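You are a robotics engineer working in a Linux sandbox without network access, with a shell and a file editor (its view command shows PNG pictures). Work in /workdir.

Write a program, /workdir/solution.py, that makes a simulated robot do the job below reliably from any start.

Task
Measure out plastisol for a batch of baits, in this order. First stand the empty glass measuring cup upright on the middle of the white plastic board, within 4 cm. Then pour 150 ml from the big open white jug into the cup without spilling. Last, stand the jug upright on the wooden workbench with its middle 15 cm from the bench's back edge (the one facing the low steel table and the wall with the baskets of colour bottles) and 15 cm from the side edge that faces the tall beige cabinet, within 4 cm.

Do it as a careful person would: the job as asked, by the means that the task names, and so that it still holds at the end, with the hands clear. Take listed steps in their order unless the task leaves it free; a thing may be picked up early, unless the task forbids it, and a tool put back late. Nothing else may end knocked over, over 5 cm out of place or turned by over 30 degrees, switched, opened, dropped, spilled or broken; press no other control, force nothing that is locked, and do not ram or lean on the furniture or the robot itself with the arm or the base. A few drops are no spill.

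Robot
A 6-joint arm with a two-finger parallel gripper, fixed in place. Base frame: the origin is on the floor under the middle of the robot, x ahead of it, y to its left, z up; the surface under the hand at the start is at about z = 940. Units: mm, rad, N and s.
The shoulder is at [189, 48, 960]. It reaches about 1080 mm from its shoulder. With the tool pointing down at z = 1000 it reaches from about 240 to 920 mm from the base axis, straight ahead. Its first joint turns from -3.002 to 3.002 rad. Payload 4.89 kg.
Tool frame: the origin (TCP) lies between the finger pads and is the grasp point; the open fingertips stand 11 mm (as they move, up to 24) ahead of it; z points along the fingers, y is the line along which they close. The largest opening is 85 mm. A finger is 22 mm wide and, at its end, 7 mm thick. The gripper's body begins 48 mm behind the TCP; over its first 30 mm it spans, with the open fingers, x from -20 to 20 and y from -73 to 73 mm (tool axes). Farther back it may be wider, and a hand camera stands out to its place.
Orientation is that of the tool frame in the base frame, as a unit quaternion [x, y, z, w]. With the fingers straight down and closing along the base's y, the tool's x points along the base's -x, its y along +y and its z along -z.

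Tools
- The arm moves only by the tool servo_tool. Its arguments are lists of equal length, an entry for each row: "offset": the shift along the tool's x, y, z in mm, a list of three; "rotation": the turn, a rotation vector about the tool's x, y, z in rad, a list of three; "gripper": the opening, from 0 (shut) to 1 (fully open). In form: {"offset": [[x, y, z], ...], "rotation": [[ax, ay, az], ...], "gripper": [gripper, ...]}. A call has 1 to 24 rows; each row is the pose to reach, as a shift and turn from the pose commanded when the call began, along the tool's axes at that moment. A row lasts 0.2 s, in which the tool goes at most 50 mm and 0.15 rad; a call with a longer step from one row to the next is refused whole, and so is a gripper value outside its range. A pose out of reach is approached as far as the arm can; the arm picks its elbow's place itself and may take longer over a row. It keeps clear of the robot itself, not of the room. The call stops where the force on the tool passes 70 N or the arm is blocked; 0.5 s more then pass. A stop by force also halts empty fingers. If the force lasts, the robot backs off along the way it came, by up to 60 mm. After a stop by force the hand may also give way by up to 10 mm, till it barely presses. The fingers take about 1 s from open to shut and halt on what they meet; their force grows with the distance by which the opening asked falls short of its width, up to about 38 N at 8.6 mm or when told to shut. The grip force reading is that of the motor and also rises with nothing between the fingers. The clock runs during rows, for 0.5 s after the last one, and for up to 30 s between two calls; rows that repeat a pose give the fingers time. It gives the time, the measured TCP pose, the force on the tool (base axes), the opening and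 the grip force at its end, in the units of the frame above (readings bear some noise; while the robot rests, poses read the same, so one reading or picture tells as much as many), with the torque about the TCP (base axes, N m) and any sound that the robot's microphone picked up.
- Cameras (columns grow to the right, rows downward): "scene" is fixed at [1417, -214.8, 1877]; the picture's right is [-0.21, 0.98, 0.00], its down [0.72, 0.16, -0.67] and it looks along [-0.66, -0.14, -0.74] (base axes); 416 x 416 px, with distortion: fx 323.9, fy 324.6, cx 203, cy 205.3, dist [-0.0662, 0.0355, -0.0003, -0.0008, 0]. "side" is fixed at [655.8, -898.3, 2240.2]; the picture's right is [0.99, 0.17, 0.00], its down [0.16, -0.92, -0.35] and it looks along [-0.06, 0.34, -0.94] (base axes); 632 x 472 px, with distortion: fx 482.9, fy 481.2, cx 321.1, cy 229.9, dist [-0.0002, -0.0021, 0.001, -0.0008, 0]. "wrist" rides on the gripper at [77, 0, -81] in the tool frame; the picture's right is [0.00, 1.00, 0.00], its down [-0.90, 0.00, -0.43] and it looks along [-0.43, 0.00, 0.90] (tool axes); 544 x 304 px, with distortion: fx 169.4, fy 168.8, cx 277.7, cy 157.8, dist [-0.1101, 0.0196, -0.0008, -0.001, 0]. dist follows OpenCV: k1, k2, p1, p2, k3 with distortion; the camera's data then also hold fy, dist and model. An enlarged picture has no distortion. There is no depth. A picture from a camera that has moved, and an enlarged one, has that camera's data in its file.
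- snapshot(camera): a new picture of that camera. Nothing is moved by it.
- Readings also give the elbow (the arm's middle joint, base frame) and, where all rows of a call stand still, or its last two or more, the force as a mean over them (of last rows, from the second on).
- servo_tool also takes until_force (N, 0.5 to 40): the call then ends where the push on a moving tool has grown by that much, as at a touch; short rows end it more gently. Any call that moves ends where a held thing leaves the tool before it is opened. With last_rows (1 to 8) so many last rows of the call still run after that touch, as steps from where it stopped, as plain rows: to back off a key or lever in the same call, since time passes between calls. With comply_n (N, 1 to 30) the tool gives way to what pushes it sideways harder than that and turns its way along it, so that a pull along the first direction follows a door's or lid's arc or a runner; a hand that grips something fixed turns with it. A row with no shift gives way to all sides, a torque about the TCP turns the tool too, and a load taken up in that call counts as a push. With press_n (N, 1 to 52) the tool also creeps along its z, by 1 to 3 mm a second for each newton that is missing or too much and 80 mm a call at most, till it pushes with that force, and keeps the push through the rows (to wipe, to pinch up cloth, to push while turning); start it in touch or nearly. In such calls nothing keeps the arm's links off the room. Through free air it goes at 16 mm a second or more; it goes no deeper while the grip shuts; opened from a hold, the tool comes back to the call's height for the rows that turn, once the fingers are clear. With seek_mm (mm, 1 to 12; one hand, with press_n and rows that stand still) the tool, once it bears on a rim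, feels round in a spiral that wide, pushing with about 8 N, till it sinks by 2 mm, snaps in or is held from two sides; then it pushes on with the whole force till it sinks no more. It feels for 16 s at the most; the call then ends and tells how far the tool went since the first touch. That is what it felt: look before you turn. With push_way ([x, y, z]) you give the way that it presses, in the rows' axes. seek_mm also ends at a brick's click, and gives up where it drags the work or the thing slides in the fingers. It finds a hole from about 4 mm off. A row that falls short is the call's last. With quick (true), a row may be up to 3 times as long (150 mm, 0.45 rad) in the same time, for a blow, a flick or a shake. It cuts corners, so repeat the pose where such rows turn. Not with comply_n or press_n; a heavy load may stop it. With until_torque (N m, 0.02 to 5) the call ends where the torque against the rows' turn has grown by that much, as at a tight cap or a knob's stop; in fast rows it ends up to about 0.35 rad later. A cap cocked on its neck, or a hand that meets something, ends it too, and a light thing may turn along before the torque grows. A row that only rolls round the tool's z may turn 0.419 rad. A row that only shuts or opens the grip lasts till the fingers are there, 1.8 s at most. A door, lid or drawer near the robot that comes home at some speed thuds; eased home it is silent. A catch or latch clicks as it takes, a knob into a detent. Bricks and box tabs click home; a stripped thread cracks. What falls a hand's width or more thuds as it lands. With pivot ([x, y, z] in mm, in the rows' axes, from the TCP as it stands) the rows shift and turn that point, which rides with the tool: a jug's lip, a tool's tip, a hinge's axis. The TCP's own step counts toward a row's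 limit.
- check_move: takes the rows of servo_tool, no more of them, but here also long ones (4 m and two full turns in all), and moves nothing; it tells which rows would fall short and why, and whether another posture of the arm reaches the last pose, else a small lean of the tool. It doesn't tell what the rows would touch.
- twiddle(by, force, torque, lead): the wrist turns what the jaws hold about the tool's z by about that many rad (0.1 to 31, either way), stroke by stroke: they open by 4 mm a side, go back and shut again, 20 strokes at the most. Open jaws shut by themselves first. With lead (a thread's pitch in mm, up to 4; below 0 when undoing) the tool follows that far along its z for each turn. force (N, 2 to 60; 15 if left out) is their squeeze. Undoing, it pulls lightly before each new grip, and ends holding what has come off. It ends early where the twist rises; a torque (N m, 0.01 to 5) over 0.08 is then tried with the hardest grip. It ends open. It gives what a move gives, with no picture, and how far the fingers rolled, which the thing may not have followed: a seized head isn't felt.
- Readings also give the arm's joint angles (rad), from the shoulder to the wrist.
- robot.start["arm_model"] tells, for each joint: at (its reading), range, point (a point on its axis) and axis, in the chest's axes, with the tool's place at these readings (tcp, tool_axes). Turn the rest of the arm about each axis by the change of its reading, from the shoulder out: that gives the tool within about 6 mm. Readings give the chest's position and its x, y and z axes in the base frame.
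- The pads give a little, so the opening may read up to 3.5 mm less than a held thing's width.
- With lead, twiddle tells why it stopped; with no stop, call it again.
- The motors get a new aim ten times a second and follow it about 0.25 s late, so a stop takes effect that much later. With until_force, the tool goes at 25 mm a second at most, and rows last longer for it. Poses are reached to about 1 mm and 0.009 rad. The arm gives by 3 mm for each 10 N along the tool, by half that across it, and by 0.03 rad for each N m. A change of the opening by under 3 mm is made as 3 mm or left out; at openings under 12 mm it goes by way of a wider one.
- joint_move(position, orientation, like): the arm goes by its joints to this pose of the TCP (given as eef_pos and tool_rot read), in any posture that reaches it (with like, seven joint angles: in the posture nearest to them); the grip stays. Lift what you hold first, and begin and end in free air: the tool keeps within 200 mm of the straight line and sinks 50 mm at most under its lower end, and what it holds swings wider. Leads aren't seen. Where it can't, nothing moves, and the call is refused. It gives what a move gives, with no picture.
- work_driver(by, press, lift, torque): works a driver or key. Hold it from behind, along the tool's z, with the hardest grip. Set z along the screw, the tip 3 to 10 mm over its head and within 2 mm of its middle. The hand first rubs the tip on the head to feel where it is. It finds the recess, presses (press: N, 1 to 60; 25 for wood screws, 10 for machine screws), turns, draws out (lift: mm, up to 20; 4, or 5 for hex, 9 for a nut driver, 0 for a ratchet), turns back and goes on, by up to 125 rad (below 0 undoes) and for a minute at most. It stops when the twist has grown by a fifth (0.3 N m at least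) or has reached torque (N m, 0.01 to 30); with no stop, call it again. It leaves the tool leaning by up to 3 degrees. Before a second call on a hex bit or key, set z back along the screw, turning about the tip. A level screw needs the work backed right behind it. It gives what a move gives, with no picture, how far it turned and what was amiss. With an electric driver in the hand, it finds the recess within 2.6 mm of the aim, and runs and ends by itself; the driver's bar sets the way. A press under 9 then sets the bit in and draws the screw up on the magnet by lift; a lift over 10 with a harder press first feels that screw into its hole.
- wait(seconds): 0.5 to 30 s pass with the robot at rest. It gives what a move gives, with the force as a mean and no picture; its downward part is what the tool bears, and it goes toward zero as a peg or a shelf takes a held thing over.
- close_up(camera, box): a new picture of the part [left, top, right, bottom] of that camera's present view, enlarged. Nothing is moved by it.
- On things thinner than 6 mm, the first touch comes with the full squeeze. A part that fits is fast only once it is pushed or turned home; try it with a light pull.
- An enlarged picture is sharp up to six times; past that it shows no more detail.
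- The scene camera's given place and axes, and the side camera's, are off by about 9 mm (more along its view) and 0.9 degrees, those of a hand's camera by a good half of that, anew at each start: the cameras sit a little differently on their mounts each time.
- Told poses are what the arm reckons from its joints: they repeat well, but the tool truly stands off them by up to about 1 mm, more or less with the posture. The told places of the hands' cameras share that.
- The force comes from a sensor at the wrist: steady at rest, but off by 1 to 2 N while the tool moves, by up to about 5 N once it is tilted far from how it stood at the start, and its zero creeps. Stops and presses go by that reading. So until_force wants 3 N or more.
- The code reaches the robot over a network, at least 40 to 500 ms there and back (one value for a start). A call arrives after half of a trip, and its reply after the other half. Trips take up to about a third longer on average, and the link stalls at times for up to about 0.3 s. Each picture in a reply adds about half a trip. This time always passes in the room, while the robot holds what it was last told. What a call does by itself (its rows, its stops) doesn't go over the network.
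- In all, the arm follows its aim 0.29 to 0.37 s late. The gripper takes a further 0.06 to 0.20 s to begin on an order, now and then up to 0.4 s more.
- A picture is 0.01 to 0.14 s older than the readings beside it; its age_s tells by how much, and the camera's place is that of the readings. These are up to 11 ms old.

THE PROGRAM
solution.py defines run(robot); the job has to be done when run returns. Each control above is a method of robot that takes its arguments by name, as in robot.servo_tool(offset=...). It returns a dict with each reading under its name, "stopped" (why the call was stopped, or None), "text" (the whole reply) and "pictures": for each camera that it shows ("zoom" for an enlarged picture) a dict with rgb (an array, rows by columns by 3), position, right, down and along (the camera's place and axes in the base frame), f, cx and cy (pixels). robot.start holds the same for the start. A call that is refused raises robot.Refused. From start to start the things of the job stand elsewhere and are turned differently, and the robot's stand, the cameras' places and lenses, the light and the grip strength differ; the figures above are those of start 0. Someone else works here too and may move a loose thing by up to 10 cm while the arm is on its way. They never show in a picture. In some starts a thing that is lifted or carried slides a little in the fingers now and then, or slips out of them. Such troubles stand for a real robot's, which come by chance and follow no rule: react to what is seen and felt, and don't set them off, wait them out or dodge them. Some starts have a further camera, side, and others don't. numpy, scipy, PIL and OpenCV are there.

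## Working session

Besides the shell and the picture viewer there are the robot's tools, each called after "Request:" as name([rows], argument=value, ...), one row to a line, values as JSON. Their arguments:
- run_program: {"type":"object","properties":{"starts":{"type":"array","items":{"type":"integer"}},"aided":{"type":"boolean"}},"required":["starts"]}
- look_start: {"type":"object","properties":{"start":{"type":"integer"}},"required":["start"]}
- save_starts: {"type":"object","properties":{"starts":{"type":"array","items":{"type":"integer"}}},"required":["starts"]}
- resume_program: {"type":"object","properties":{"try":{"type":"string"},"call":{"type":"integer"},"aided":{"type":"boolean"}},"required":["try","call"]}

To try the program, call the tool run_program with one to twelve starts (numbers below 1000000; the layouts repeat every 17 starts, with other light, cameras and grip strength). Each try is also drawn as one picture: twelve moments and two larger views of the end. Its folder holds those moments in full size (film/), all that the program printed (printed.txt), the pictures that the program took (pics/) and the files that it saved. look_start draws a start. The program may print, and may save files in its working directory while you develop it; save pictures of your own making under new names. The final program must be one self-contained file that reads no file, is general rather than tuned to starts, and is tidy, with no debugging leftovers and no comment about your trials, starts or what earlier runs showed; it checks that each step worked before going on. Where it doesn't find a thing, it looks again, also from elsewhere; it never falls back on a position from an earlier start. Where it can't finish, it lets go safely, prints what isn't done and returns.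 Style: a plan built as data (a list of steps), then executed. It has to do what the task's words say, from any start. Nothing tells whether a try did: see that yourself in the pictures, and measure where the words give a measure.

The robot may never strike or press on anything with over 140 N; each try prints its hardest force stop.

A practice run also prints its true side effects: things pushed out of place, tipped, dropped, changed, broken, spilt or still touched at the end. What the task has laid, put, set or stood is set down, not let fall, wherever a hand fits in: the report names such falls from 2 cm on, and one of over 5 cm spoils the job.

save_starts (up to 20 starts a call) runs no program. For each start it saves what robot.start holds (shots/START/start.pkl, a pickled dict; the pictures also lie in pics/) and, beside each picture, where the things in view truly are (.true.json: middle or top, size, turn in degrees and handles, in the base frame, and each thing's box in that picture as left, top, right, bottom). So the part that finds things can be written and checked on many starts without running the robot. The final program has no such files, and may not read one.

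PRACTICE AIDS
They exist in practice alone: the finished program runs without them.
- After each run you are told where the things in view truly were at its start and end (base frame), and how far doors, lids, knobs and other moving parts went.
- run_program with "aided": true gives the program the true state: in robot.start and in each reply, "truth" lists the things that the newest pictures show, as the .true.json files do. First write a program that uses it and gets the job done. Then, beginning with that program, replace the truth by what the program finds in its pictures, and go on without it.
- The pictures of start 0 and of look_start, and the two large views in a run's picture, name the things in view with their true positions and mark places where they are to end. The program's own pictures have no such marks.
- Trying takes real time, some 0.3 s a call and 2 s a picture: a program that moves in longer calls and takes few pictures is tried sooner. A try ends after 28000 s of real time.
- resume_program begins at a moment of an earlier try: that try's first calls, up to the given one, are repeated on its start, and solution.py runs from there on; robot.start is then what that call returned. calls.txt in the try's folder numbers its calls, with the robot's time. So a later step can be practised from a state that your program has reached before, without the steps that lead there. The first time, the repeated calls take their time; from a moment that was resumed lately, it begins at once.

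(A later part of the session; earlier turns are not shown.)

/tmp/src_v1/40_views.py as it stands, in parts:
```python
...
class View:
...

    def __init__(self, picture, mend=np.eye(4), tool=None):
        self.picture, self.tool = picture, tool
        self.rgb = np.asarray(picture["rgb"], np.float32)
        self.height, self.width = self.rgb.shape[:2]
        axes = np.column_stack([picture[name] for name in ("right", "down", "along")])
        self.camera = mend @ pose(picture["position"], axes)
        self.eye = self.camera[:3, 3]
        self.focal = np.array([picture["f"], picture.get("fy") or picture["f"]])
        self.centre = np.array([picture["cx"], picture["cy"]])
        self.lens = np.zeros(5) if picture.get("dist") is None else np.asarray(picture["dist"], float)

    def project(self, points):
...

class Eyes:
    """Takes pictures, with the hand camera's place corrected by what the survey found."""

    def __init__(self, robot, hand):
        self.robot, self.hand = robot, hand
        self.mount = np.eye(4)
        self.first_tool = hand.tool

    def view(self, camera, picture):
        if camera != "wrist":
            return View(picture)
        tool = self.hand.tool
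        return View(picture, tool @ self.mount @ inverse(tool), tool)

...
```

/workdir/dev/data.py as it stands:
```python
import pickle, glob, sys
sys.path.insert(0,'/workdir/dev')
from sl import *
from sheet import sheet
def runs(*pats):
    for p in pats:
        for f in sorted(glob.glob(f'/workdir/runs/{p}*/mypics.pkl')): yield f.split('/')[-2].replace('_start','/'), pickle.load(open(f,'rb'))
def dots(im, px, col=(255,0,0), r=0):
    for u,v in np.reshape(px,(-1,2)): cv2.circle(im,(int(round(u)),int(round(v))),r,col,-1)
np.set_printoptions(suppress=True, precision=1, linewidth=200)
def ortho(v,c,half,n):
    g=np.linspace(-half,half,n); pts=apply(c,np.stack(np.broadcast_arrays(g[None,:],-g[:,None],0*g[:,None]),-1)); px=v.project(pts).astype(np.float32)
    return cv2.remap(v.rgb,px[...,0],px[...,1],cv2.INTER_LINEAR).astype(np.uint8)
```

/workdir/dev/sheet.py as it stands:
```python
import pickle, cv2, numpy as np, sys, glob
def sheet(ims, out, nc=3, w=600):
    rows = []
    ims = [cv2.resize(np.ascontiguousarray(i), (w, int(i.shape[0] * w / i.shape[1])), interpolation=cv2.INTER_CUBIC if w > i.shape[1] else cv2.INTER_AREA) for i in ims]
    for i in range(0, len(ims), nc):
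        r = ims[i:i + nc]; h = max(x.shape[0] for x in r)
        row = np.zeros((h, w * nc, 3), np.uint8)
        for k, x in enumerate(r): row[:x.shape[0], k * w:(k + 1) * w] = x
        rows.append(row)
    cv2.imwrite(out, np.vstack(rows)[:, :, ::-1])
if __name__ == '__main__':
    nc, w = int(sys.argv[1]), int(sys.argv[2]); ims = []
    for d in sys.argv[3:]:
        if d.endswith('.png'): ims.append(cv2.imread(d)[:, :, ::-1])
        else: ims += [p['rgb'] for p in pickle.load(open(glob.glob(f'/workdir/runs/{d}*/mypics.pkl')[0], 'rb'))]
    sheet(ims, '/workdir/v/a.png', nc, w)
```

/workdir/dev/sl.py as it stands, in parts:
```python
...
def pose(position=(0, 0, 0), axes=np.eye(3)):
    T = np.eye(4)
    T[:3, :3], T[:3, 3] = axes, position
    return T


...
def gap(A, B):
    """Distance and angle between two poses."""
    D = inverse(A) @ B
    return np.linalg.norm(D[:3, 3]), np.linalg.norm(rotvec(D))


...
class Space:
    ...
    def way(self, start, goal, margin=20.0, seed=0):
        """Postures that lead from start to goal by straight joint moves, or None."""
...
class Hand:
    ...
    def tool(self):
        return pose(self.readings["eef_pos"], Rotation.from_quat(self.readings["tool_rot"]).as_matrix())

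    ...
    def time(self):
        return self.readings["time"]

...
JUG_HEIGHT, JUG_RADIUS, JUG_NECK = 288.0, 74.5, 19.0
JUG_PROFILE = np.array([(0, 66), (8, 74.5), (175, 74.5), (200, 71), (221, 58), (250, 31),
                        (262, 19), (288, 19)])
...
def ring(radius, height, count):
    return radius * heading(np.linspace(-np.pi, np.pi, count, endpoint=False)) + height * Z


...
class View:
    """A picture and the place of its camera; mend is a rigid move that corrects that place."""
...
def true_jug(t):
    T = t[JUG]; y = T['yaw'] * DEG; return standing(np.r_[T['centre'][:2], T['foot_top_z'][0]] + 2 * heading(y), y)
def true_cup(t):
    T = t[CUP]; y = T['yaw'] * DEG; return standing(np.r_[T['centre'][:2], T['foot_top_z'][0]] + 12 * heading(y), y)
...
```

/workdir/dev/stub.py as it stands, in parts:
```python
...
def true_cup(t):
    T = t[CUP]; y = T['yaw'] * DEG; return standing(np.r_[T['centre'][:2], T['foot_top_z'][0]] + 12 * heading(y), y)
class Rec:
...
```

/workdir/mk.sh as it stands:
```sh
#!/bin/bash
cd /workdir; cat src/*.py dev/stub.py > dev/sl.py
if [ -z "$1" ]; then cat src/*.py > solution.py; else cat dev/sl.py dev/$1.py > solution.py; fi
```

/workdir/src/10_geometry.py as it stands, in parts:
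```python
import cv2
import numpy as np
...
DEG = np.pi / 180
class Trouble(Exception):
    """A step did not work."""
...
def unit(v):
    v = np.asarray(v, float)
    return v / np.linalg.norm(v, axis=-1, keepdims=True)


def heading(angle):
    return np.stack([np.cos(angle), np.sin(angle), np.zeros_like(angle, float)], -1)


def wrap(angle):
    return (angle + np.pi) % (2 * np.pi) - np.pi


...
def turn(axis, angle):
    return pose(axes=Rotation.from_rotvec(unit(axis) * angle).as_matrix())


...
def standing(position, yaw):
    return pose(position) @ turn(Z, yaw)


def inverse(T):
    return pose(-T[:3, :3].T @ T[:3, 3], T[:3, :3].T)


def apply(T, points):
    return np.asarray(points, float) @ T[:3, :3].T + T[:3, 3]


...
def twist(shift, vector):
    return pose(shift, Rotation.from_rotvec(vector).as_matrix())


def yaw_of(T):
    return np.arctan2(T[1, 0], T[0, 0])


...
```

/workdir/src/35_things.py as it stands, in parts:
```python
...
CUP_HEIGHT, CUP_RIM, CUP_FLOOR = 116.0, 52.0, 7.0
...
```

View /workdir/v/a.png

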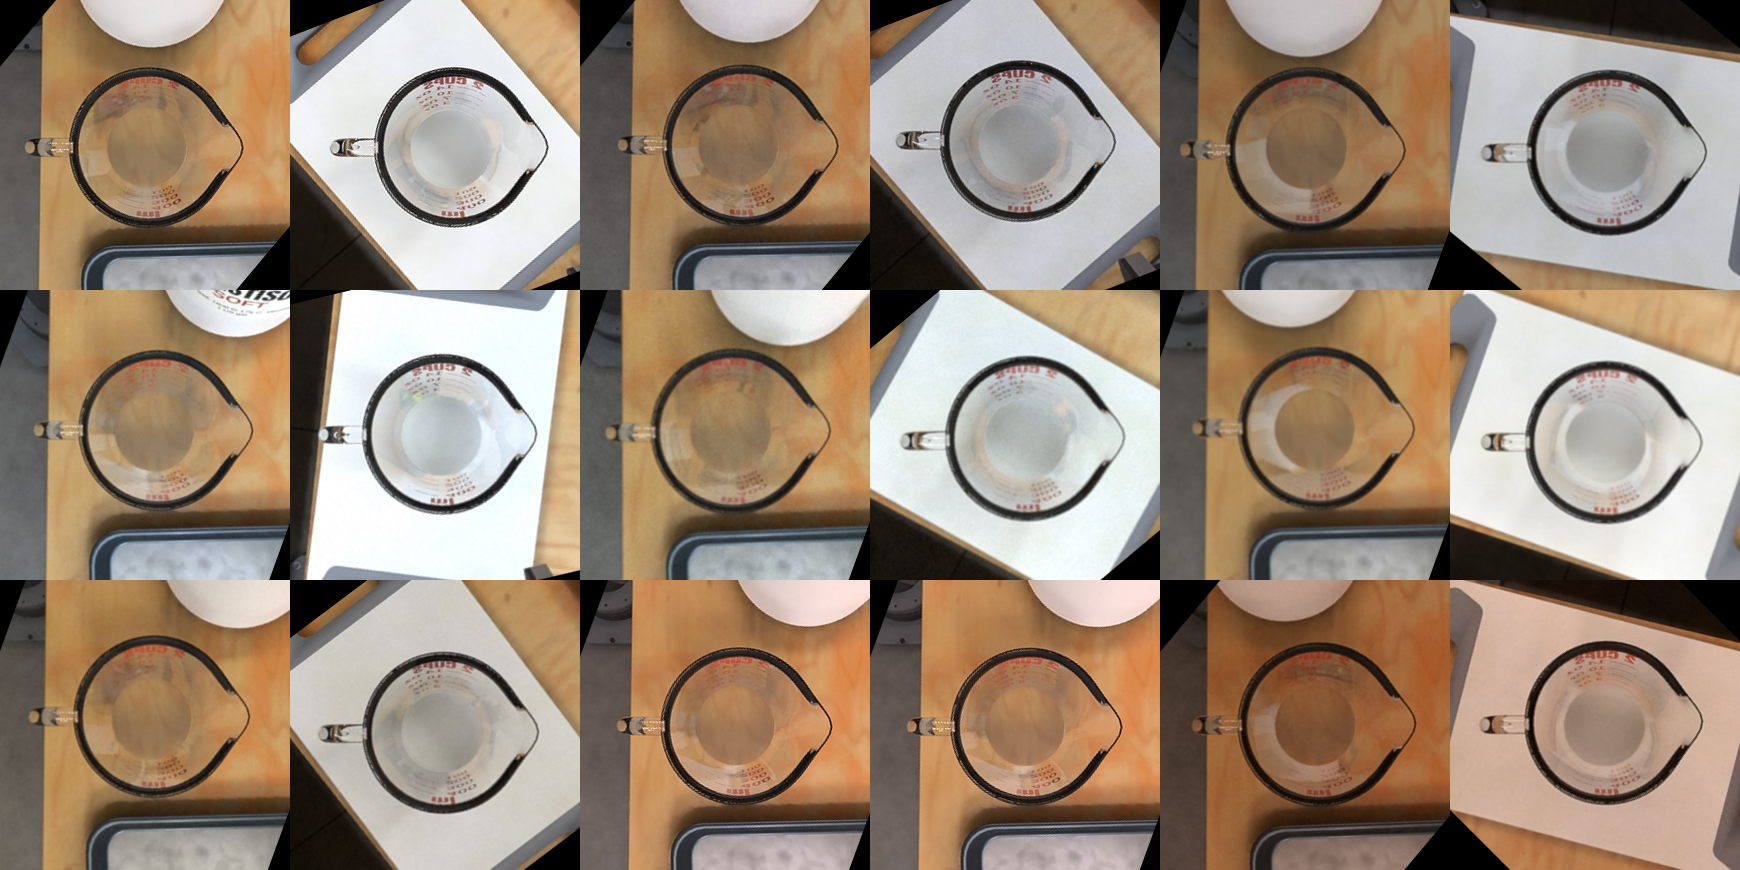

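```bash
cd /workdir/dev; rm ../v/a.png; python - <<'E'
from data import *
ims=[];im2=[];im3=[]
for n,P in list(runs('038','039'))[::2]:
    for p in [p for p in P if p['tag']=='jug' and p['kind']=='close_up'][-2:]:
        ims.append(ortho(View(p),true_jug(p['truth'])@pose(240*Z),85,200))
    for p in [p for p in P if p['tag']=='near cup'][-1:]: im2.append(ortho(View(p),true_cup(p['truth'])@pose(114*Z),110,200))
for n,P in list(runs('039'))[:5]:
    for p in [p for p in P if p['tag']=='near jug'][:2]: im3.append(ortho(View(p),true_jug(p['truth'])@pose(250*Z),100,200))
sheet(ims+im2[:6]+im3,'../v/a.png',8,200)
E
```

```text
(no output)
```

View /workdir/v/a.png

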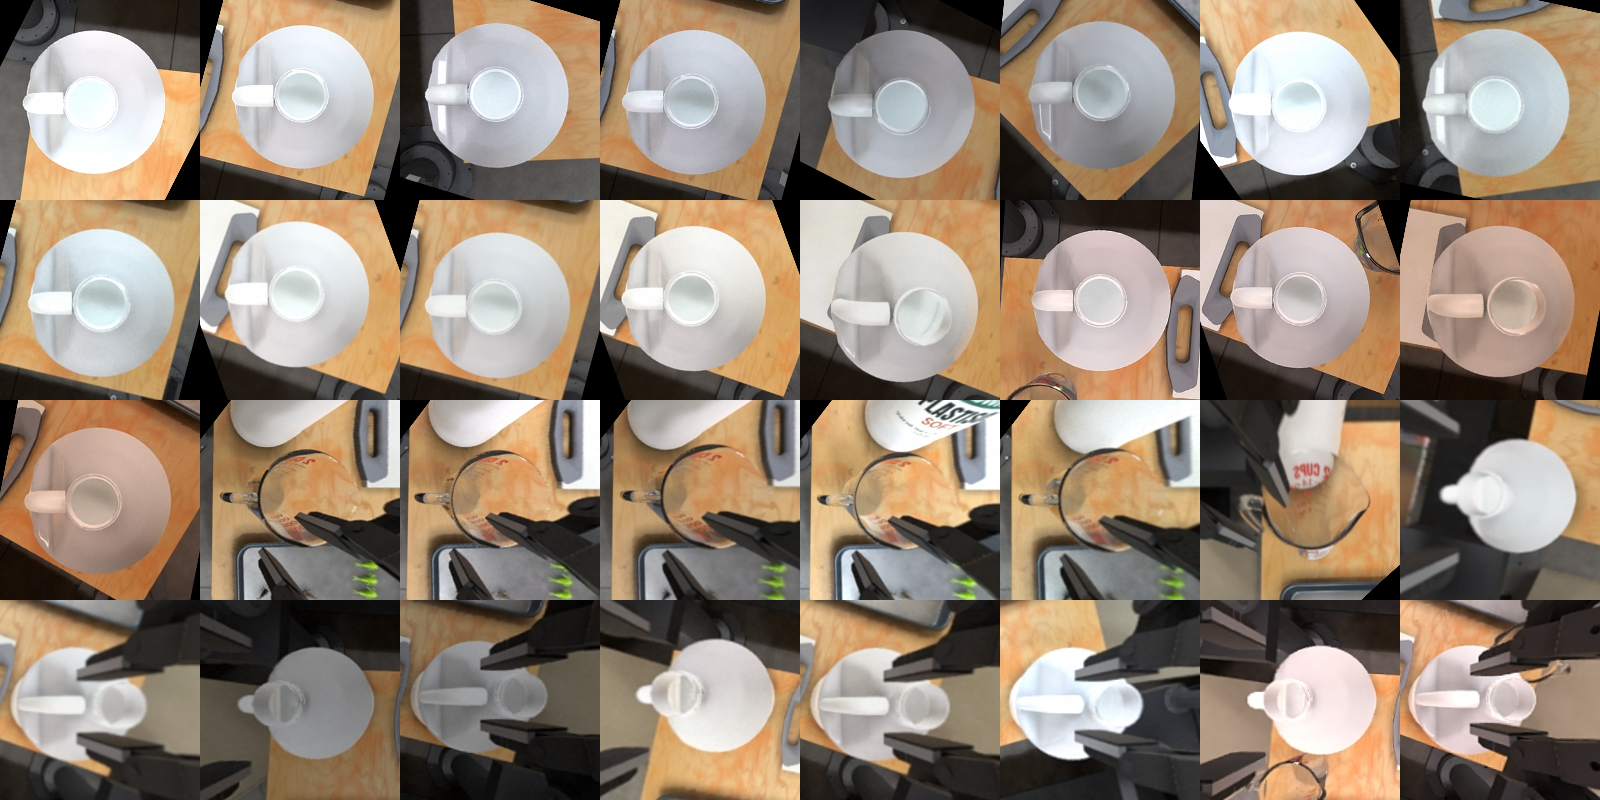

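```bash
cd /workdir; python - <<'E'
p='src/40_views.py'; s=open(p).read()
s=s.replace('''

class Eyes:''','''
    def sample(self, image, points):
        """The values of an image of this view at points in the room; NaN outside the picture."""
        u, v = np.moveaxis(self.project(points), -1, 0)
        return ndimage.map_coordinates(image, [v, u], order=1, cval=np.nan)

    def shade(self, mix, blur):
        """A mix of the logarithms of red, green and blue, smoothed; NaN where the fingers are."""
        image = ndimage.gaussian_filter(np.log(self.rgb + 12) @ np.asarray(mix, np.float32), blur)
        if self.tool is not None:
            half = self.opening / 2
            finger = np.array([(x, y, z) for x in (-15, 15) for y, z in
                               ((half - 4, 27), (half + 12, 27), (half + 30, -18), (half / 2, -40),
                                (70, -40), (0, -75), (70, -75))])
            for side in (1, -1):
                outline = self.project(apply(self.tool, finger * [1, side, 1])).astype(np.int32)
                cv2.fillConvexPoly(image, cv2.convexHull(outline), np.nan)
        return image


class Eyes:''')
s=s.replace("tool=None):\n        self.picture, self.tool = picture, tool","tool=None, opening=None):\n        self.picture, self.tool, self.opening = picture, tool, opening")
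s=s.replace("inverse(tool), tool)","inverse(tool), tool, self.hand.opening)")
open(p,'w').write(s)
E
cat > src/50_finding.py <<'E'
# ---------------------------------------------------------------- finding things in pictures

GREY, BLUE, WOODY = (1 / 3, 1 / 3, 1 / 3), (0, 0, 1), (1, 0, -1)
BENCH_HEIGHT = 940.0


def grid(centre, reach, step):
    """Points (rows, columns, 3) on the level plane round the centre."""
    steps = np.arange(-int(reach / step), int(reach / step) + 1) * step
    return np.asarray(centre, float) + steps[:, None] * X + steps[:, None, None] * Y


def mount_error(views, middle):
    """The rigid move of the hand camera on the tool that makes its views of the bench agree."""
    step = 2.0
    plane = grid(middle, 450, step)
    plans, seen, wooden = [], [], []
    for view in views:
        fine, coarse = (view.sample(view.shade(GREY, blur), plane) for blur in (0.7, 3.0))
        plans.append(np.uint8(128 + 127 * np.tanh(np.nan_to_num(fine - coarse) / 0.08)))
        seen.append(ndimage.minimum_filter(np.isfinite(fine), 21))
        wooden.append(ndimage.minimum_filter(view.sample(view.shade(WOODY, 0.7), plane) > 0.25, 17))
    eyes, rays, tools, flat = [], [], [], []
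    for a, b in combinations(range(len(views)), 2):
        here = cv2.goodFeaturesToTrack(plans[a], 600, 0.003, 6, mask=np.uint8(seen[a] & seen[b]), blockSize=9)
        if here is None:
            continue
        there = cv2.calcOpticalFlowPyrLK(plans[a], plans[b], here, None, winSize=(17, 17), maxLevel=2)[0]
        alike = [np.corrcoef(*(cv2.getRectSubPix(plans[k], (17, 17), spot[0].clip(0, len(plane) - 1)).ravel()
                               + np.eye(289)[0] for k, spot in ((a, p), (b, q))))[0, 1] > 0.8
                 for p, q in zip(here, there)]
        for p, q in zip(here[alike, 0], there[alike, 0]):
            ends = [plane[0, 0] + step * np.r_[spot, 0] for spot in (p, q)]
            tools.append([views[k].tool for k in (a, b)])
            eyes.append([apply(inverse(views[k].tool), views[k].eye) for k in (a, b)])
            rays.append([unit(end - views[k].eye) @ views[k].tool[:3, :3] for k, end in zip((a, b), ends)])
            flat.append(wooden[a][int(p[1]), int(p[0])])
    if len(flat) < 40:
        raise Trouble("the views of the bench have too little in common")
    eyes, rays, tools = np.array(eyes), np.array(rays), np.array(tools)

    def mount(v):
        return pose(eyes[0, 0]) @ twist(3 * v[:3], 0.006 * v[3:]) @ pose(-eyes[0, 0])

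    def misses(v):
        starts = np.einsum("nkij,nkj->kni", tools[..., :3, :3], apply(mount(v), eyes))
        starts += tools[..., :3, 3].swapaxes(0, 1)
        ways = np.einsum("nkij,nkj->kni", tools[..., :3, :3], rays @ mount(v)[:3, :3].T)
        hits = starts + ways * (middle[2] - starts[..., 2:]) / ways[..., 2:]
        apart = ((starts[0] - starts[1]) * unit(np.cross(*ways))).sum(1)
        return np.r_[apart, (hits[0] - hits[1])[flat, :2].ravel(), 0.5 * v]

    v = np.zeros(6)
    for scale in (4.0, 0.8):
        v = optimize.least_squares(misses, v, loss="cauchy", f_scale=scale).x
    DEBUG.append((len(flat), sum(flat), np.median(abs(misses(v))), v))
    return mount(v)
DEBUG = []

def best_pose(score, guess, stages):
    """Searches round a standing pose, in stages of (reach, step, turn, turn step) in mm and degrees.

    score(spots, yaw) rates many places at once. Returns the best pose and its rating.
    """
    spot, yaw = guess[:3, 3], yaw_of(guess)
    for reach, step, swing, swing_step in stages:
        spots = grid(spot, reach, step).reshape(-1, 1, 3)
        yaws = yaw + np.arange(-swing, swing + 0.01, swing_step) * DEG
        ratings = np.array([score(spots, angle) for angle in yaws])
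        row, column = np.unravel_index(np.argmax(ratings), ratings.shape)
        spot, yaw = spots[column, 0], yaws[row]
    return standing(spot, yaw), ratings.max()


def agreement(differences, scale):
    """From -1 to 1, how far the differences in each row are all well above 0. Unseen ones count 0."""
    return np.tanh(np.nan_to_num(differences) / scale).mean(-1)


def edge_score(views, mix, blur, points, outward, scale):
    """Rates places by how much higher the shade is just inside an outline than just outside."""
    images = [view.shade(mix, blur) for view in views]

    def score(spots, yaw):
        inner, outer = (spots + apply(turn(Z, yaw), points + side * outward) for side in (-1, 1))
        return np.mean([agreement(view.sample(image, inner) - view.sample(image, outer), scale)
                        for view, image in zip(views, images)], 0)
    return score


def spot_bench(views, middle):
    """The corner of the wooden top that is nearest to the robot."""
    along = np.arange(10, 520, 20)[:, None]
    points = np.vstack([along * X, -along * Y])
    outward = np.repeat([Y, -X], len(along), 0)
    rough = best_pose(edge_score(views, WOODY, 1.5, points, 12 * outward, 0.6), pose(middle),
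                      [(400, 12, 8, 4), (12, 4, 3, 1)])[0]
    return best_pose(edge_score(views, WOODY, 0.8, points, 3 * outward, 0.6), rough, [(14, 1.5, 2, 0.5)])


def spot_board(views, guess, reach):
    """The board, by its white field between the grey handles."""
    x, y = BOARD_FIELD / 2
    share = np.linspace(-0.9, 0.9, 10)[:, None]
    points = np.vstack([share * x * X + y * Y, share * x * X - y * Y,
                        share * y * Y * 0.8 + x * X, share * y * Y * 0.8 - x * X])
    outward = np.repeat([Y, -Y, X, -X], len(share), 0)
    rough = best_pose(edge_score(views, BLUE, 2.0, points, 14 * outward, 0.5), guess,
                      [(reach, 15, 90, 10), (15, 4, 6, 2)])[0]
    return best_pose(edge_score(views, BLUE, 1.0, points, 6 * outward, 0.5), rough, [(12, 1.5, 4, 1)])


def rim_radius(angles):
    return CUP_RIM + 14 * np.maximum(1 - np.abs(wrap(angles)) / (36 * DEG), 0) ** 2


def spot_cup(views, guess, stages):
    """The cup from above, by its dark rim, which thins out at the spout."""
    angles = np.arange(-177, 180, 6) * DEG
    spout = np.abs(angles) < 16 * DEG
    shades = {}

    def score(spots, yaw):
        width = 5.5 if len(spots) < 2000 else 8.0
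        ratings = []
        for view in views:
            pixel = np.linalg.norm(apply(guess, CUP_HEIGHT * Z) - view.eye) / view.focal[0]
            if (view, width) not in shades:
                shades[view, width] = view.shade(GREY, 0.27 * width / pixel)
            inner, on, outer = (view.sample(shades[view, width], spots + (CUP_HEIGHT - 2) * Z
                                            + (rim_radius(angles) + side)[:, None] * heading(angles + yaw))
                                for side in (-width, 0, width))
            ridge = np.minimum(inner, outer) - on
            ratings.append(agreement(ridge[:, ~spout], 0.6))
        return np.mean(ratings, 0)
    return best_pose(score, guess, stages)


E
sed -i 's/^import cv2$/from itertools import combinations\n\nimport cv2/' src/10_geometry.py
sed -i 's/^BOARD_SIZE, BOARD_THICKNESS = .*/BOARD_SIZE, BOARD_FIELD, BOARD_THICKNESS = np.array([400.0, 225.0]), np.array([290.0, 220.0]), 11.0/' src/35_things.py
./mk.sh d2; cd dev; cat >> data.py <<'E'
def wv(p,M=np.eye(4)): return View(p,p['T']@M@inverse(p['T']),p['T'],p['opening'])
MID=np.array([450.,-450,940])
E
cat > v1.py <<'E'
from data import *
import time
MM={}
for n,P in runs('038','039'):
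    t0=time.time(); S=[p for p in P if p['tag']=='survey']; M=MM[n]=mount_error([wv(p) for p in S],MID); t1=time.time()
    V=[wv(p,M) for p in S]; t=S[-1]['truth']; b=t['workbench top']['top']
    B,r=spot_bench(V,MID); t2=time.time(); D,r2=spot_board(V,B@pose([450,-250,11]),330); t3=time.time()
    print(n,DEBUG[-1][:2],'%.2f'%DEBUG[-1][2],DEBUG[-1][3],'bench',B[:2,3]-[b[0]-490,b[1]+380],'%.1f %.2f'%(yaw_of(B)/DEG,r),'board',D[:2,3]-t['white board']['top'][:2],'%.0f %.2f'%(yaw_of(D)/DEG,r2),end=' cup ')
    for p in [p for p in P if p['tag']=='cup' and p['kind']=='close_up'][-2:]:
        c=true_cup(p['truth']); C,r=spot_cup([wv(p,M)],c@standing([3.3,-4.2,0],1.),[(15,3,180,15),(3,1,12,3),(1,.3,3,1)])
        print((C-c)[:2,3],'%.0f %.2f'%(wrap(yaw_of(C)-yaw_of(c))/DEG,r),end=' ')
    print('t %.1f %.1f %.1f'%(t1-t0,t2-t1,t3-t2))
pickle.dump(MM,open('mm.pkl','wb'))
E
python v1.py
```

```text
038/20 (380, np.int64(102)) 1.60 [ 0.3 -1.  -1.3  0.1 -0.2 -0.7] bench [ 152.5 -239. ] 0.0 0.14 board [ 33.  -29.5] -86 0.37 cup [4.6 0.5] 0 0.83 [-9.  -6.1] 1 0.97 t 0.4 0.7 0.8
038/21 (463, np.int64(184)) 1.43 [-1.4  1.9 -0.2 -0.8  1.3 -0.8] bench [  -7. -240.] 0.0 0.12 board [-32.  -34.5] -88 0.31 cup [ 5.6 -1.5] 0 0.81 [-9.2 -5.4] -1 0.96 t 0.3 0.7 0.7
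038/22 (370, np.int64(78)) 1.45 [-1.7  0.4 -1.2 -1.1 -0.4 -1.8] bench [ 253.5 -240.5] 0.5 0.15 board [-31.3 -31.1] -88 0.38 cup [5.6 0.8] 0 0.80 [-7.6 -6. ] 0 0.96 t 0.3 0.7 0.7
038/23 (468, np.int64(176)) 1.62 [ 1.2  0.2 -0.8  1.9 -0.3  1.3] bench [  -1.5 -233. ] -0.5 0.16 board [-31.2 -35.4] -88 0.31 cup [9.8 1.3] 2 0.78 [ -0.9 -10.8] 1 0.97 t 0.4 0.7 0.7
038/24 (569, np.int64(219)) 1.02 [-0.3 -1.6  2.   0.3  0.5 -0.7] bench [ 401.  -240.5] 1.0 0.14 board [ 25.3 -34.1] -92 0.33 cup [5.3 1.1] -91 0.71 [ 6.9 -0.3] 0 0.97 t 0.4 0.9 0.7
038/25 (383, np.int64(175)) 1.82 [ 1.3  2.  -0.2  0.  -0.8  0.2] bench [ 251.5 -237.5] 0.0 0.15 board [-30.5 -35. ] -89 0.31 cup [ 6.6 -0.2] 0 0.82 [-6.  -7.3] 1 0.96 t 0.3 0.7 0.6
038/26 (503, np.int64(172)) 1.09 [-0.4  1.3 -1.1  0.1 -0.1 -0.7] bench [-0.5 -3.5] 0.5 0.18 board [-0.8 -0.6] 0 0.59 cup [6.3 0.1] 0 0.83 [ 0.8 -9.5] 0 0.96 t 0.3 0.7 0.7
038/28 (447, np.int64(173)) 1.61 [ 0.4  1.6  0.5 -0.9  0.6  0.4] bench [   1. -232.] -1.0 0.19 board [-29.9 -35.8] -88 0.32 cup [ 9.7 -0.1] 0 0.80 [ -3.4 -10.6] 0 0.97 t 0.3 0.7 0.7
038/30 (491, np.int64(164)) 1.60 [ 0.1 -0.1  1.7 -1.3 -0.1  1. ] bench [   0.  -233.5] -0.5 0.16 board [-31.2 -31.9] -87 0.31 cup [6.3 0.5] 1 0.78 [-8.7 -4. ] 0 0.96 t 0.3 0.7 0.7
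038/32 (379, np.int64(130)) 1.48 [-0.7  4.4  1.6  0.   1.2  0.7] bench [  -1.5 -233. ] -0.5 0.14 board [-30.2 -35.4] -88 0.32 cup [ 7.  -0.5] 1 0.87 [-1.1 -8.1] -2 0.97 t 0.4 0.6 0.7
039/21 (460, np.int64(182)) 1.66 [-1.3  1.6 -0.2 -1.   1.3 -1.1] bench [ -16.  -247.5] 1.0 0.12 board [-32.7 -34.1] -88 0.31 cup [ 5.6 -1.2] 0 0.80 [-8.8 -4.8] -1 0.96 t 0.3 0.7 0.7
039/23 (450, np.int64(157)) 1.73 [ 1.1 -0.3 -1.   1.5 -0.1  1.2] bench [ 255. -241.] 0.5 0.16 board [-30.8 -34.1] -88 0.31 cup [ 7.3 -0.6] -1 0.83 [-1.  -9.4] 0 0.97 t 0.4 0.7 0.6
039/25 (407, np.int64(184)) 1.93 [ 1.2  1.9  0.1  0.  -0.8  0. ] bench [ 250.  -234.5] -0.5 0.15 board [-29.7 -34.4] -88 0.31 cup [6.6 0.1] 0 0.85 [-6.  -7.1] 1 0.96 t 0.3 0.6 0.6
039/26 (530, np.int64(173)) 1.11 [-0.3  1.6 -1.5  0.2  0.1 -0.3] bench [1.  0.5] 0.0 0.17 board [1.5 0.5] 0 0.57 cup [ 6.6 -0.5] 0 0.81 [ 0.6 -9. ] 0 0.96 t 0.3 0.7 0.8
039/27 (436, np.int64(165)) 1.57 [-0.2 -0.3 -2.9 -0.6 -0.5 -1.4] bench [ 314. -237.] 0.0 0.16 board [-29.5 -33. ] -88 0.28 cup [ 7.  -0.5] 1 0.86 [ 7.  -0.9] 1 0.85 t 0.4 0.7 0.7
039/29 (490, np.int64(172)) 1.46 [-1.1  0.7  0.2 -0.3  1.5 -0.4] bench [ 252.5 -238. ] 0.0 0.16 board [-31.5 -34. ] -88 0.31 cup [6.7 0.1] 0 0.80 [-5.6 -7.7] 0 0.96 t 0.4 0.7 0.8
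039/31 (545, np.int64(364)) 1.18 [-1.1  1.4  0.1  0.7  0.3  1.2] bench [ 254.5 -241. ] 0.5 0.16 board [-30.3 -35.6] -88 0.34 cup [ 6.3 -0.2] 1 0.80 [ 8.6 -0.2] 0 0.96 t 0.4 0.7 0.7
039/32 (387, np.int64(141)) 1.52 [-0.8  4.3  1.7 -0.1  1.3  0.7] bench [  -2.5 -233. ] -0.5 0.15 board [-29.7 -35.9] -88 0.32 cup [ 7.  -0.2] 1 0.87 [-0.7 -8.4] -2 0.98 t 0.4 0.6 0.7
```

```bash
cd /workdir; sed -i 's/+ 12 \* heading(y), y)/+ 19 * heading(y), y)/' dev/stub.py; ./mk.sh d2; cd dev; python - <<'E'
from data import *
ims=[]
n,P=next(runs('038')); S=[p for p in P if p['tag']=='survey']
for p in S[:2]+[[p for p in P if p['tag']=='near jug'][0]]:
    v=wv(p); im=p['rgb'].copy(); im[np.isnan(v.shade(GREY,1)),0]=255; ims.append(im)
for p in S:
    v=wv(p); w=v.sample(v.shade(WOODY,1),grid(MID,450,2))[::-1]; ims.append(np.repeat(np.uint8(np.clip(np.nan_to_num(w*200+60),0,255))[...,None],3,2))
sheet(ims,'../v/a.png',3,440)
E
```

```text
(no output)
```

View /workdir/v/a.png

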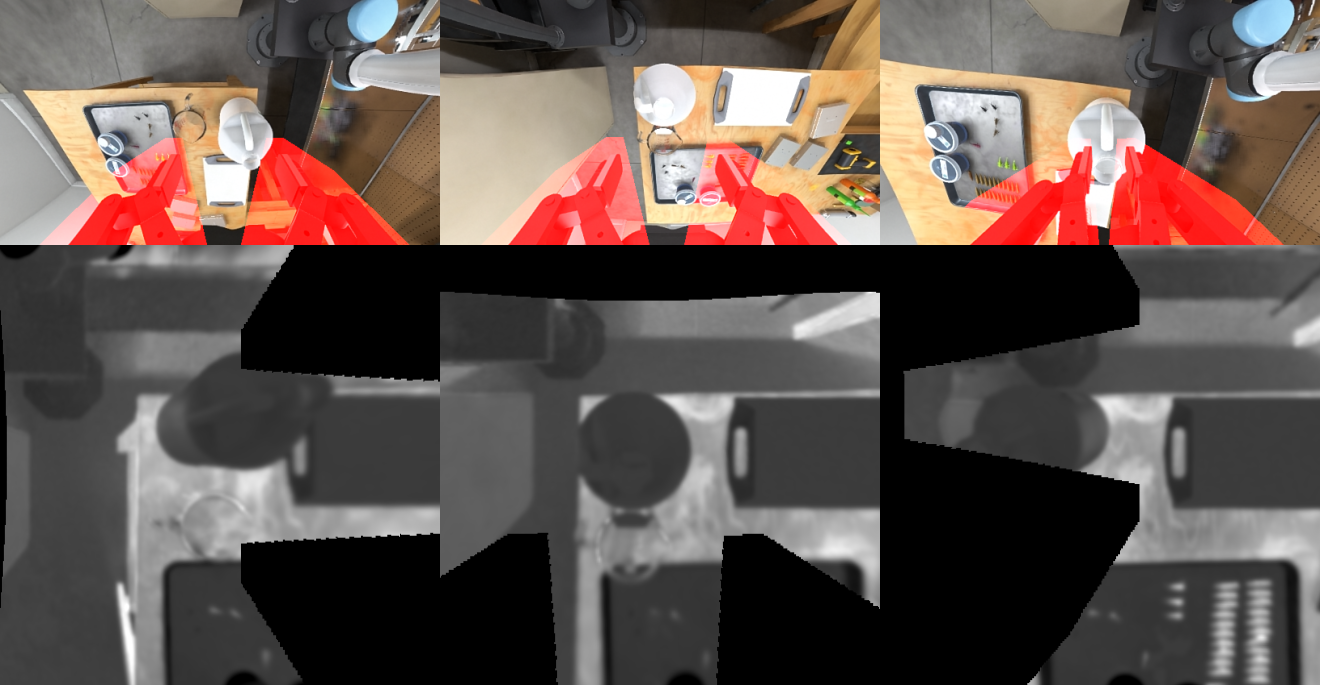

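```bash
cd /workdir; python - <<'E'
p='src/40_views.py'; s=open(p).read()
a=s.index("            half = self.opening / 2"); b=s.index("            for side in (1, -1):")
s=s[:a]+'''            half, tip = self.opening / 2, 27 - self.opening / 7
            finger = np.array([(x, y, z) for x in (-14, 14) for y, z in
                               ((half - 3, tip), (half + 10, tip), (half / 2 + 34, -30), (half / 2, -40),
                                (0, -70), (70, -70))])
'''+s[b:]
open(p,'w').write(s)
p='src/50_finding.py'; s=open(p).read()
s=s.replace("GREY, BLUE, WOODY = (1 / 3, 1 / 3, 1 / 3), (0, 0, 1), (1, 0, -1)","GREY, RED, BLUE, WOODY = (1 / 3, 1 / 3, 1 / 3), (1, 0, 0), (0, 0, 1), (1, 0, -1)")
s=s.replace("edge_score(views, WOODY, 1.5, points, 12 * outward, 0.6)","edge_score(views, RED, 1.5, points, 10 * outward, 0.9)").replace("[(14, 1.5, 2, 0.5)]","[(16, 1.5, 2, 0.5)]")
s=s.rstrip()+'''


def jug_outline(eye, spots, count):
    """Where the outline of a jug at each spot lies on its skin, and the directions out of it."""
    outward = ring(1, 0, count)
    heights = np.r_[8, np.arange(170, 230, 6), JUG_HEIGHT]
    radii = np.interp(heights, *JUG_PROFILE.T)
    spread = (((spots - eye) * outward).sum(-1)[..., None] + radii) / (eye[2] - spots[..., 2:] - heights)
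    widest = spread.argmax(-1)
    return spots + radii[widest, None] * outward + heights[widest, None] * Z, outward


def spot_jug_body(views, guess, reach):
    """The jug from above, by its white outline."""
    def stage(start, width, stages):
        images = [view.shade(BLUE, 0.4 * width / view.pixel(apply(guess, 190 * Z))) for view in views]

        def score(spots, yaw):
            ratings = []
            for view, image in zip(views, images):
                points, outward = jug_outline(view.eye, spots, 48)
                ratings.append(agreement(view.sample(image, points - width * outward)
                                         - view.sample(image, points + width * outward), 0.6))
            return np.mean(ratings, 0)
        return best_pose(score, start, stages)

    return stage(stage(guess, 9, [(reach, 7, 0, 1)])[0], 3, [(8, 1.5, 0, 1), (1.2, 0.3, 0, 1)])


def crossing(view, image, points, across):
    """How sharply the image changes across the points, either way."""
    return np.abs(view.sample(image, points - across) - view.sample(image, points + across))


def spot_jug_mouth(view, body):
    """The jug as placed by the ring of its mouth; it differs from the body's place if the jug leans."""
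    image = view.shade(GREY, 0.5 / view.pixel(apply(body, JUG_HEIGHT * Z)))
    outward = ring(1, 0, 60)

    def score(spots, yaw):
        return np.mean([agreement(crossing(view, image, spots + JUG_HEIGHT * Z + radius * outward,
                                           0.7 * outward), 0.05) for radius in MOUTH], 0)
    return best_pose(score, body, [(36, 1.2, 0, 1), (1.2, 0.3, 0, 1)])
MOUTH = (16.5, 17.5, 18.5, 19.5)

def spot_jug_handle(view, jug):
    """Turns the jug's pose to where two straight edges run outward over its shoulder."""
    image = view.shade(GREY, 0.8 / view.pixel(apply(jug, JUG_HEIGHT * Z)))
    radii = np.linspace(27, 55, 12)
    spine = -radii[:, None] * X + np.interp(radii, [38, 47, 53, 60], [258, 252, 240, 220])[:, None] * Z

    def score(spots, yaw):
        middle, aside = spots + apply(turn(Z, yaw), spine), heading(yaw + np.pi / 2)
        sides = [agreement(crossing(view, image, middle + side * aside, 1.3 * aside), 0.12)
                 for side in (-8.3, 8.3)]
        return np.sqrt(sides[0] * sides[1])
    rough = best_pose(score, jug, [(1.5, 1.5, 180, 1.5)])[0]
    found, rating = best_pose(score, rough, [(0.8, 0.4, 2, 0.5)])
    away = jug[:3, 3] - apply(found, -48 * X)
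    return standing(jug[:3, 3], np.arctan2(away[1], away[0])), rating


'''
s=s.replace("""            pixel = np.linalg.norm(apply(guess, CUP_HEIGHT * Z) - view.eye) / view.focal[0]
""","").replace("0.27 * width / pixel)","0.27 * width / view.pixel(apply(guess, CUP_HEIGHT * Z)))")
open(p,'w').write(s)
p='src/40_views.py'; s=open(p).read()
s=s.replace("    def sample(self",'''    def pixel(self, point):
        """The size of a pixel at the point, in mm."""
        return np.linalg.norm(point - self.eye) / self.focal[0]

    def sample(self''')
open(p,'w').write(s)
E
./mk.sh d2; cd dev; cat > v1.py <<'E'
from data import *
import time
MM={}
for n,P in runs('038','039'):
    t0=time.time(); S=[p for p in P if p['tag']=='survey']; M=MM[n]=mount_error([wv(p) for p in S],MID)
    V=[wv(p,M) for p in S]; t=S[-1]['truth']; b=t['workbench top']['top']
    B,r=spot_bench(V,MID); D,r2=spot_board(V,B@pose([450,-250,11]),330)
    print(n,'be',B[:2,3]-[b[0]-490,b[1]+380],'%.1f %.2f'%(yaw_of(B)/DEG,r),'bo',D[:2,3]-t['white board']['top'][:2],'%.0f %.2f'%(yaw_of(D)/DEG,r2),end=' cup ')
    C,r=spot_cup(V,B@pose([250,-250,0]),[(330,5,0,1),(6,2,180,20)]); print('%.0f %.2f'%(gap(C,true_cup(t))[0],r),end=' ')
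    for p in [p for p in P if p['tag']=='cup' and p['kind']=='close_up'][-2:]:
        c=true_cup(p['truth']); C,r=spot_cup([wv(p,M)],c@standing([3.3,-4.2,0],1.),[(15,2,180,10),(2,.7,8,2),(.6,.3,2,1)])
        print((C-c)[:2,3],'%.0f %.2f'%(wrap(yaw_of(C)-yaw_of(c))/DEG,r),end=' ')
    J,r=spot_jug_body(V,B@pose([250,-250,0]),330); print('jug %.0f %.2f'%(gap(J,true_jug(t))[0],r),end=' ')
    for p in [p for p in P if p['tag']=='jug' and p['kind']=='close_up'][-2:]:
        c=true_jug(p['truth']); c[2,3]=940; v=wv(p,M); J,r=spot_jug_body([v],c@standing([3.3,-4.2,0],1.),30); K,r2=spot_jug_mouth(v,J); H,r3=spot_jug_handle(v,K)
        print('|',(J-c)[:2,3],(K-c)[:2,3],'%.0f %.2f %.2f %.2f'%(wrap(yaw_of(H)-yaw_of(c))/DEG,r,r2,r3),end=' ')
    print('t %.0f'%(time.time()-t0))
pickle.dump(MM,open('mm.pkl','wb'))
E
python v1.py | tr -s ' '
```

```text
038/20 be [-13. -9.] 1.5 0.13 bo [-3.6 0.4] 1 0.68 cup 5 0.10 [-2.3 -0.5] 0 0.84 [-3.7 -1.7] 0 0.97 jug 3 0.61 | [-3.8 -1.1] [-41. 18.7] -104 0.79 0.53 0.90 | [-0.6 -1.1] [ 0.9 -0.2] -1 0.70 0.69 0.86 t 4
038/21 be [-11.5 -6. ] 1.0 0.11 bo [ 0.3 -0.6] 0 0.61 cup 1 0.05 [-1.1 -1.5] 0 0.80 [-2.5 -2.8] -1 0.95 jug 1 0.44 | [-1.6 -1.2] [-1.6 -0.6] 1 0.79 0.71 0.57 t 3
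038/22 be [-7.5 -5. ] 1.0 0.16 bo [-1.2 0.4] 0 0.74 cup 3 0.07 [-1. 0.5] 0 0.79 [-2.6 -1. ] 0 0.96 jug 2 0.57 | [-2. 1.2] [-2.6 2.4] -3 0.78 0.85 0.70 | [-0.6 -0.1] [0.6 0.5] -0 0.68 0.76 0.91 t 3
038/23 be [-1.5 -4. ] 0.5 0.17 bo [-0.3 -1.1] 0 0.63 cup 1 0.13 [3.1 1.6] 1 0.78 [-0.2 -3.8] 1 0.97 jug 1 0.50 | [-1.1 -1.9] [-1.4 -2.5] -0 0.80 0.83 0.94 t 3
038/24 be [-5.5 -4.5] 1.0 0.15 bo [-3.7 -0.1] 0 0.75 cup 0 0.21 [-2. 0.5] 0 0.79 [ 0.2 -1.3] 0 0.97 jug 3 0.63 | [-2. -1.6] [-2.6 -1.6] 0 0.79 0.83 0.87 | [-0.1 -0.1] [0.8 0.5] -1 0.70 0.79 0.67 t 3
038/25 be [-5.5 -1.5] 0.5 0.14 bo [ 2.7 -0.1] -1 0.59 cup 4 0.05 [-0.7 0.1] 0 0.82 [-2. -1.6] 1 0.96 jug 2 0.48 | [-2.3 -1. ] [-2.9 -1.9] -1 0.74 0.74 0.84 t 3
038/26 be [ 0.5 -3.5] 0.5 0.18 bo [-1.3 0.4] -1 0.59 cup 2 0.20 [-0.4 0.1] 1 0.83 [-0.1 -2.5] 1 0.97 jug 3 0.50 | [ 0.6 -1.2] [1.8 0.9] -2 0.74 0.54 0.44 t 3
038/28 be [-2. -8.] 1.0 0.17 bo [ 1.3 -2.6] 0 0.65 cup 1 0.11 [2.7 0.2] 0 0.80 [-1.1 -4.5] 0 0.97 jug 1 0.52 | [-1. -2.1] [-1.3 -1.2] 0 0.82 0.87 0.68 | [ 0.6 -3.2] [ 0.9 -2.6] 0 0.73 0.82 0.93 t 3
038/30 be [-2. -2.] 0.5 0.17 bo [0.7 0.9] 0 0.61 cup 2 0.12 [-1.1 0.8] 0 0.78 [-2.7 -0.3] 0 0.96 jug 0 0.50 | [-1.9 2.2] [-2.2 3.1] -2 0.79 0.88 0.65 | [-1. 0.8] [-0.7 1.7] -1 0.72 0.75 0.91 t 4
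038/32 be [ 2. -5.5] 1.0 0.15 bo [-0.2 -0.1] 0 0.62 cup 2 0.09 [ 0. -0.5] 0 0.86 [-0.8 -1.1] -1 0.97 jug 2 0.50 | [-0.6 -3. ] [-0.6 -3.3] -2 0.82 0.83 0.51 | [ 1.2 -1.7] [ 2.1 -1.1] 1 0.74 0.86 0.91 t 3
039/21 be [-11. -5.5] 1.0 0.11 bo [-0.7 -0.1] 0 0.62 cup 2 0.06 [-1.1 -0.9] 0 0.80 [-2.2 -2.1] -1 0.95 jug 0 0.45 | [1.9 1.9] [2.8 4. ] -1 0.70 0.68 0.80 | [-0.9 -0.8] [-0.3 0.1] -0 0.68 0.69 0.86 t 3
039/23 be [-1.5 -4. ] 0.5 0.16 bo [-0.3 -1.1] -0 0.65 cup 0 0.14 [ 0.6 -1.2] 0 0.84 [ 0.3 -2.4] 0 0.97 jug 1 0.50 | [1.2 1.4] [1.5 2.3] -0 0.75 0.82 0.89 | [ 2.4 -0.4] [3.3 0.5] -1 0.68 0.72 0.90 t 3
039/25 be [-1. -4.] 1.0 0.13 bo [ 2.3 -0.1] 0 0.58 cup 3 0.05 [-0.7 -0.2] 0 0.85 [-1.7 -1.8] 0 0.96 jug 2 0.49 | [0.3 4. ] [0.9 4.6] -0 0.74 0.73 0.83 | [-4.6 1.8] [-13.9 0.6] -2 0.44 0.66 0.90 t 3
039/26 be [ 0.5 -2. ] 0.5 0.18 bo [1.7 0.9] 0 0.58 cup 2 0.17 [ 0. -0.5] 0 0.81 [ 0.2 -1.7] 0 0.96 jug 3 0.48 | [ 1.2 -1.5] [2.4 0.9] -3 0.72 0.52 0.40 | [ 1.4 -0.1] [1.7 1.1] -1 0.60 0.59 0.65 t 3
039/27 be [-4. -4.] 0.5 0.15 bo [-3.3 0.4] 0 0.59 cup 1 0.11 [ 0.3 -0.5] 0 0.85 [ 0.2 -0.6] 1 0.85 jug 3 0.48 | [-2.2 -1. ] [-2.2 -1.6] -1 0.81 0.83 0.91 | [2.4 0.3] [2.7 0.9] -1 0.74 0.81 0.89 t 3
039/29 be [-1. -2.] 0.5 0.18 bo [ 0.2 -0.6] 0 0.62 cup 2 0.16 [-0.3 -0.6] 0 0.79 [-1.6 -2.7] 0 0.96 jug 1 0.44 | [3.3 1.5] [4.2 2.4] -1 0.72 0.74 0.80 | [ 0.8 -0.9] [1.1 0. ] -1 0.68 0.75 0.67 t 3
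039/31 be [-2.5 -2.5] 0.5 0.17 bo [ 0.2 -1.1] 0 0.71 cup 1 0.14 [-0.4 -0.2] 0 0.81 [ 1.9 -1.9] 0 0.96 jug 1 0.59 | [-5.5 2.8] [-13.9 -0.5] -0 0.44 0.77 0.91 | [ 0.5 -1.4] [ 0.5 -0.8] -1 0.67 0.80 0.92 t 3
039/32 be [ 0.5 -8.5] 1.5 0.15 bo [ 0.4 -0.6] 1 0.63 cup 2 0.08 [ 0. -0.2] 1 0.87 [-0.4 -1.4] -2 0.98 jug 1 0.51 | [2.8 3.1] [4.3 4.3] -1 0.76 0.71 0.87 | [ 1.3 -0.6] [ 1.9 -0. ] 0 0.76 0.85 0.91 t 3
```

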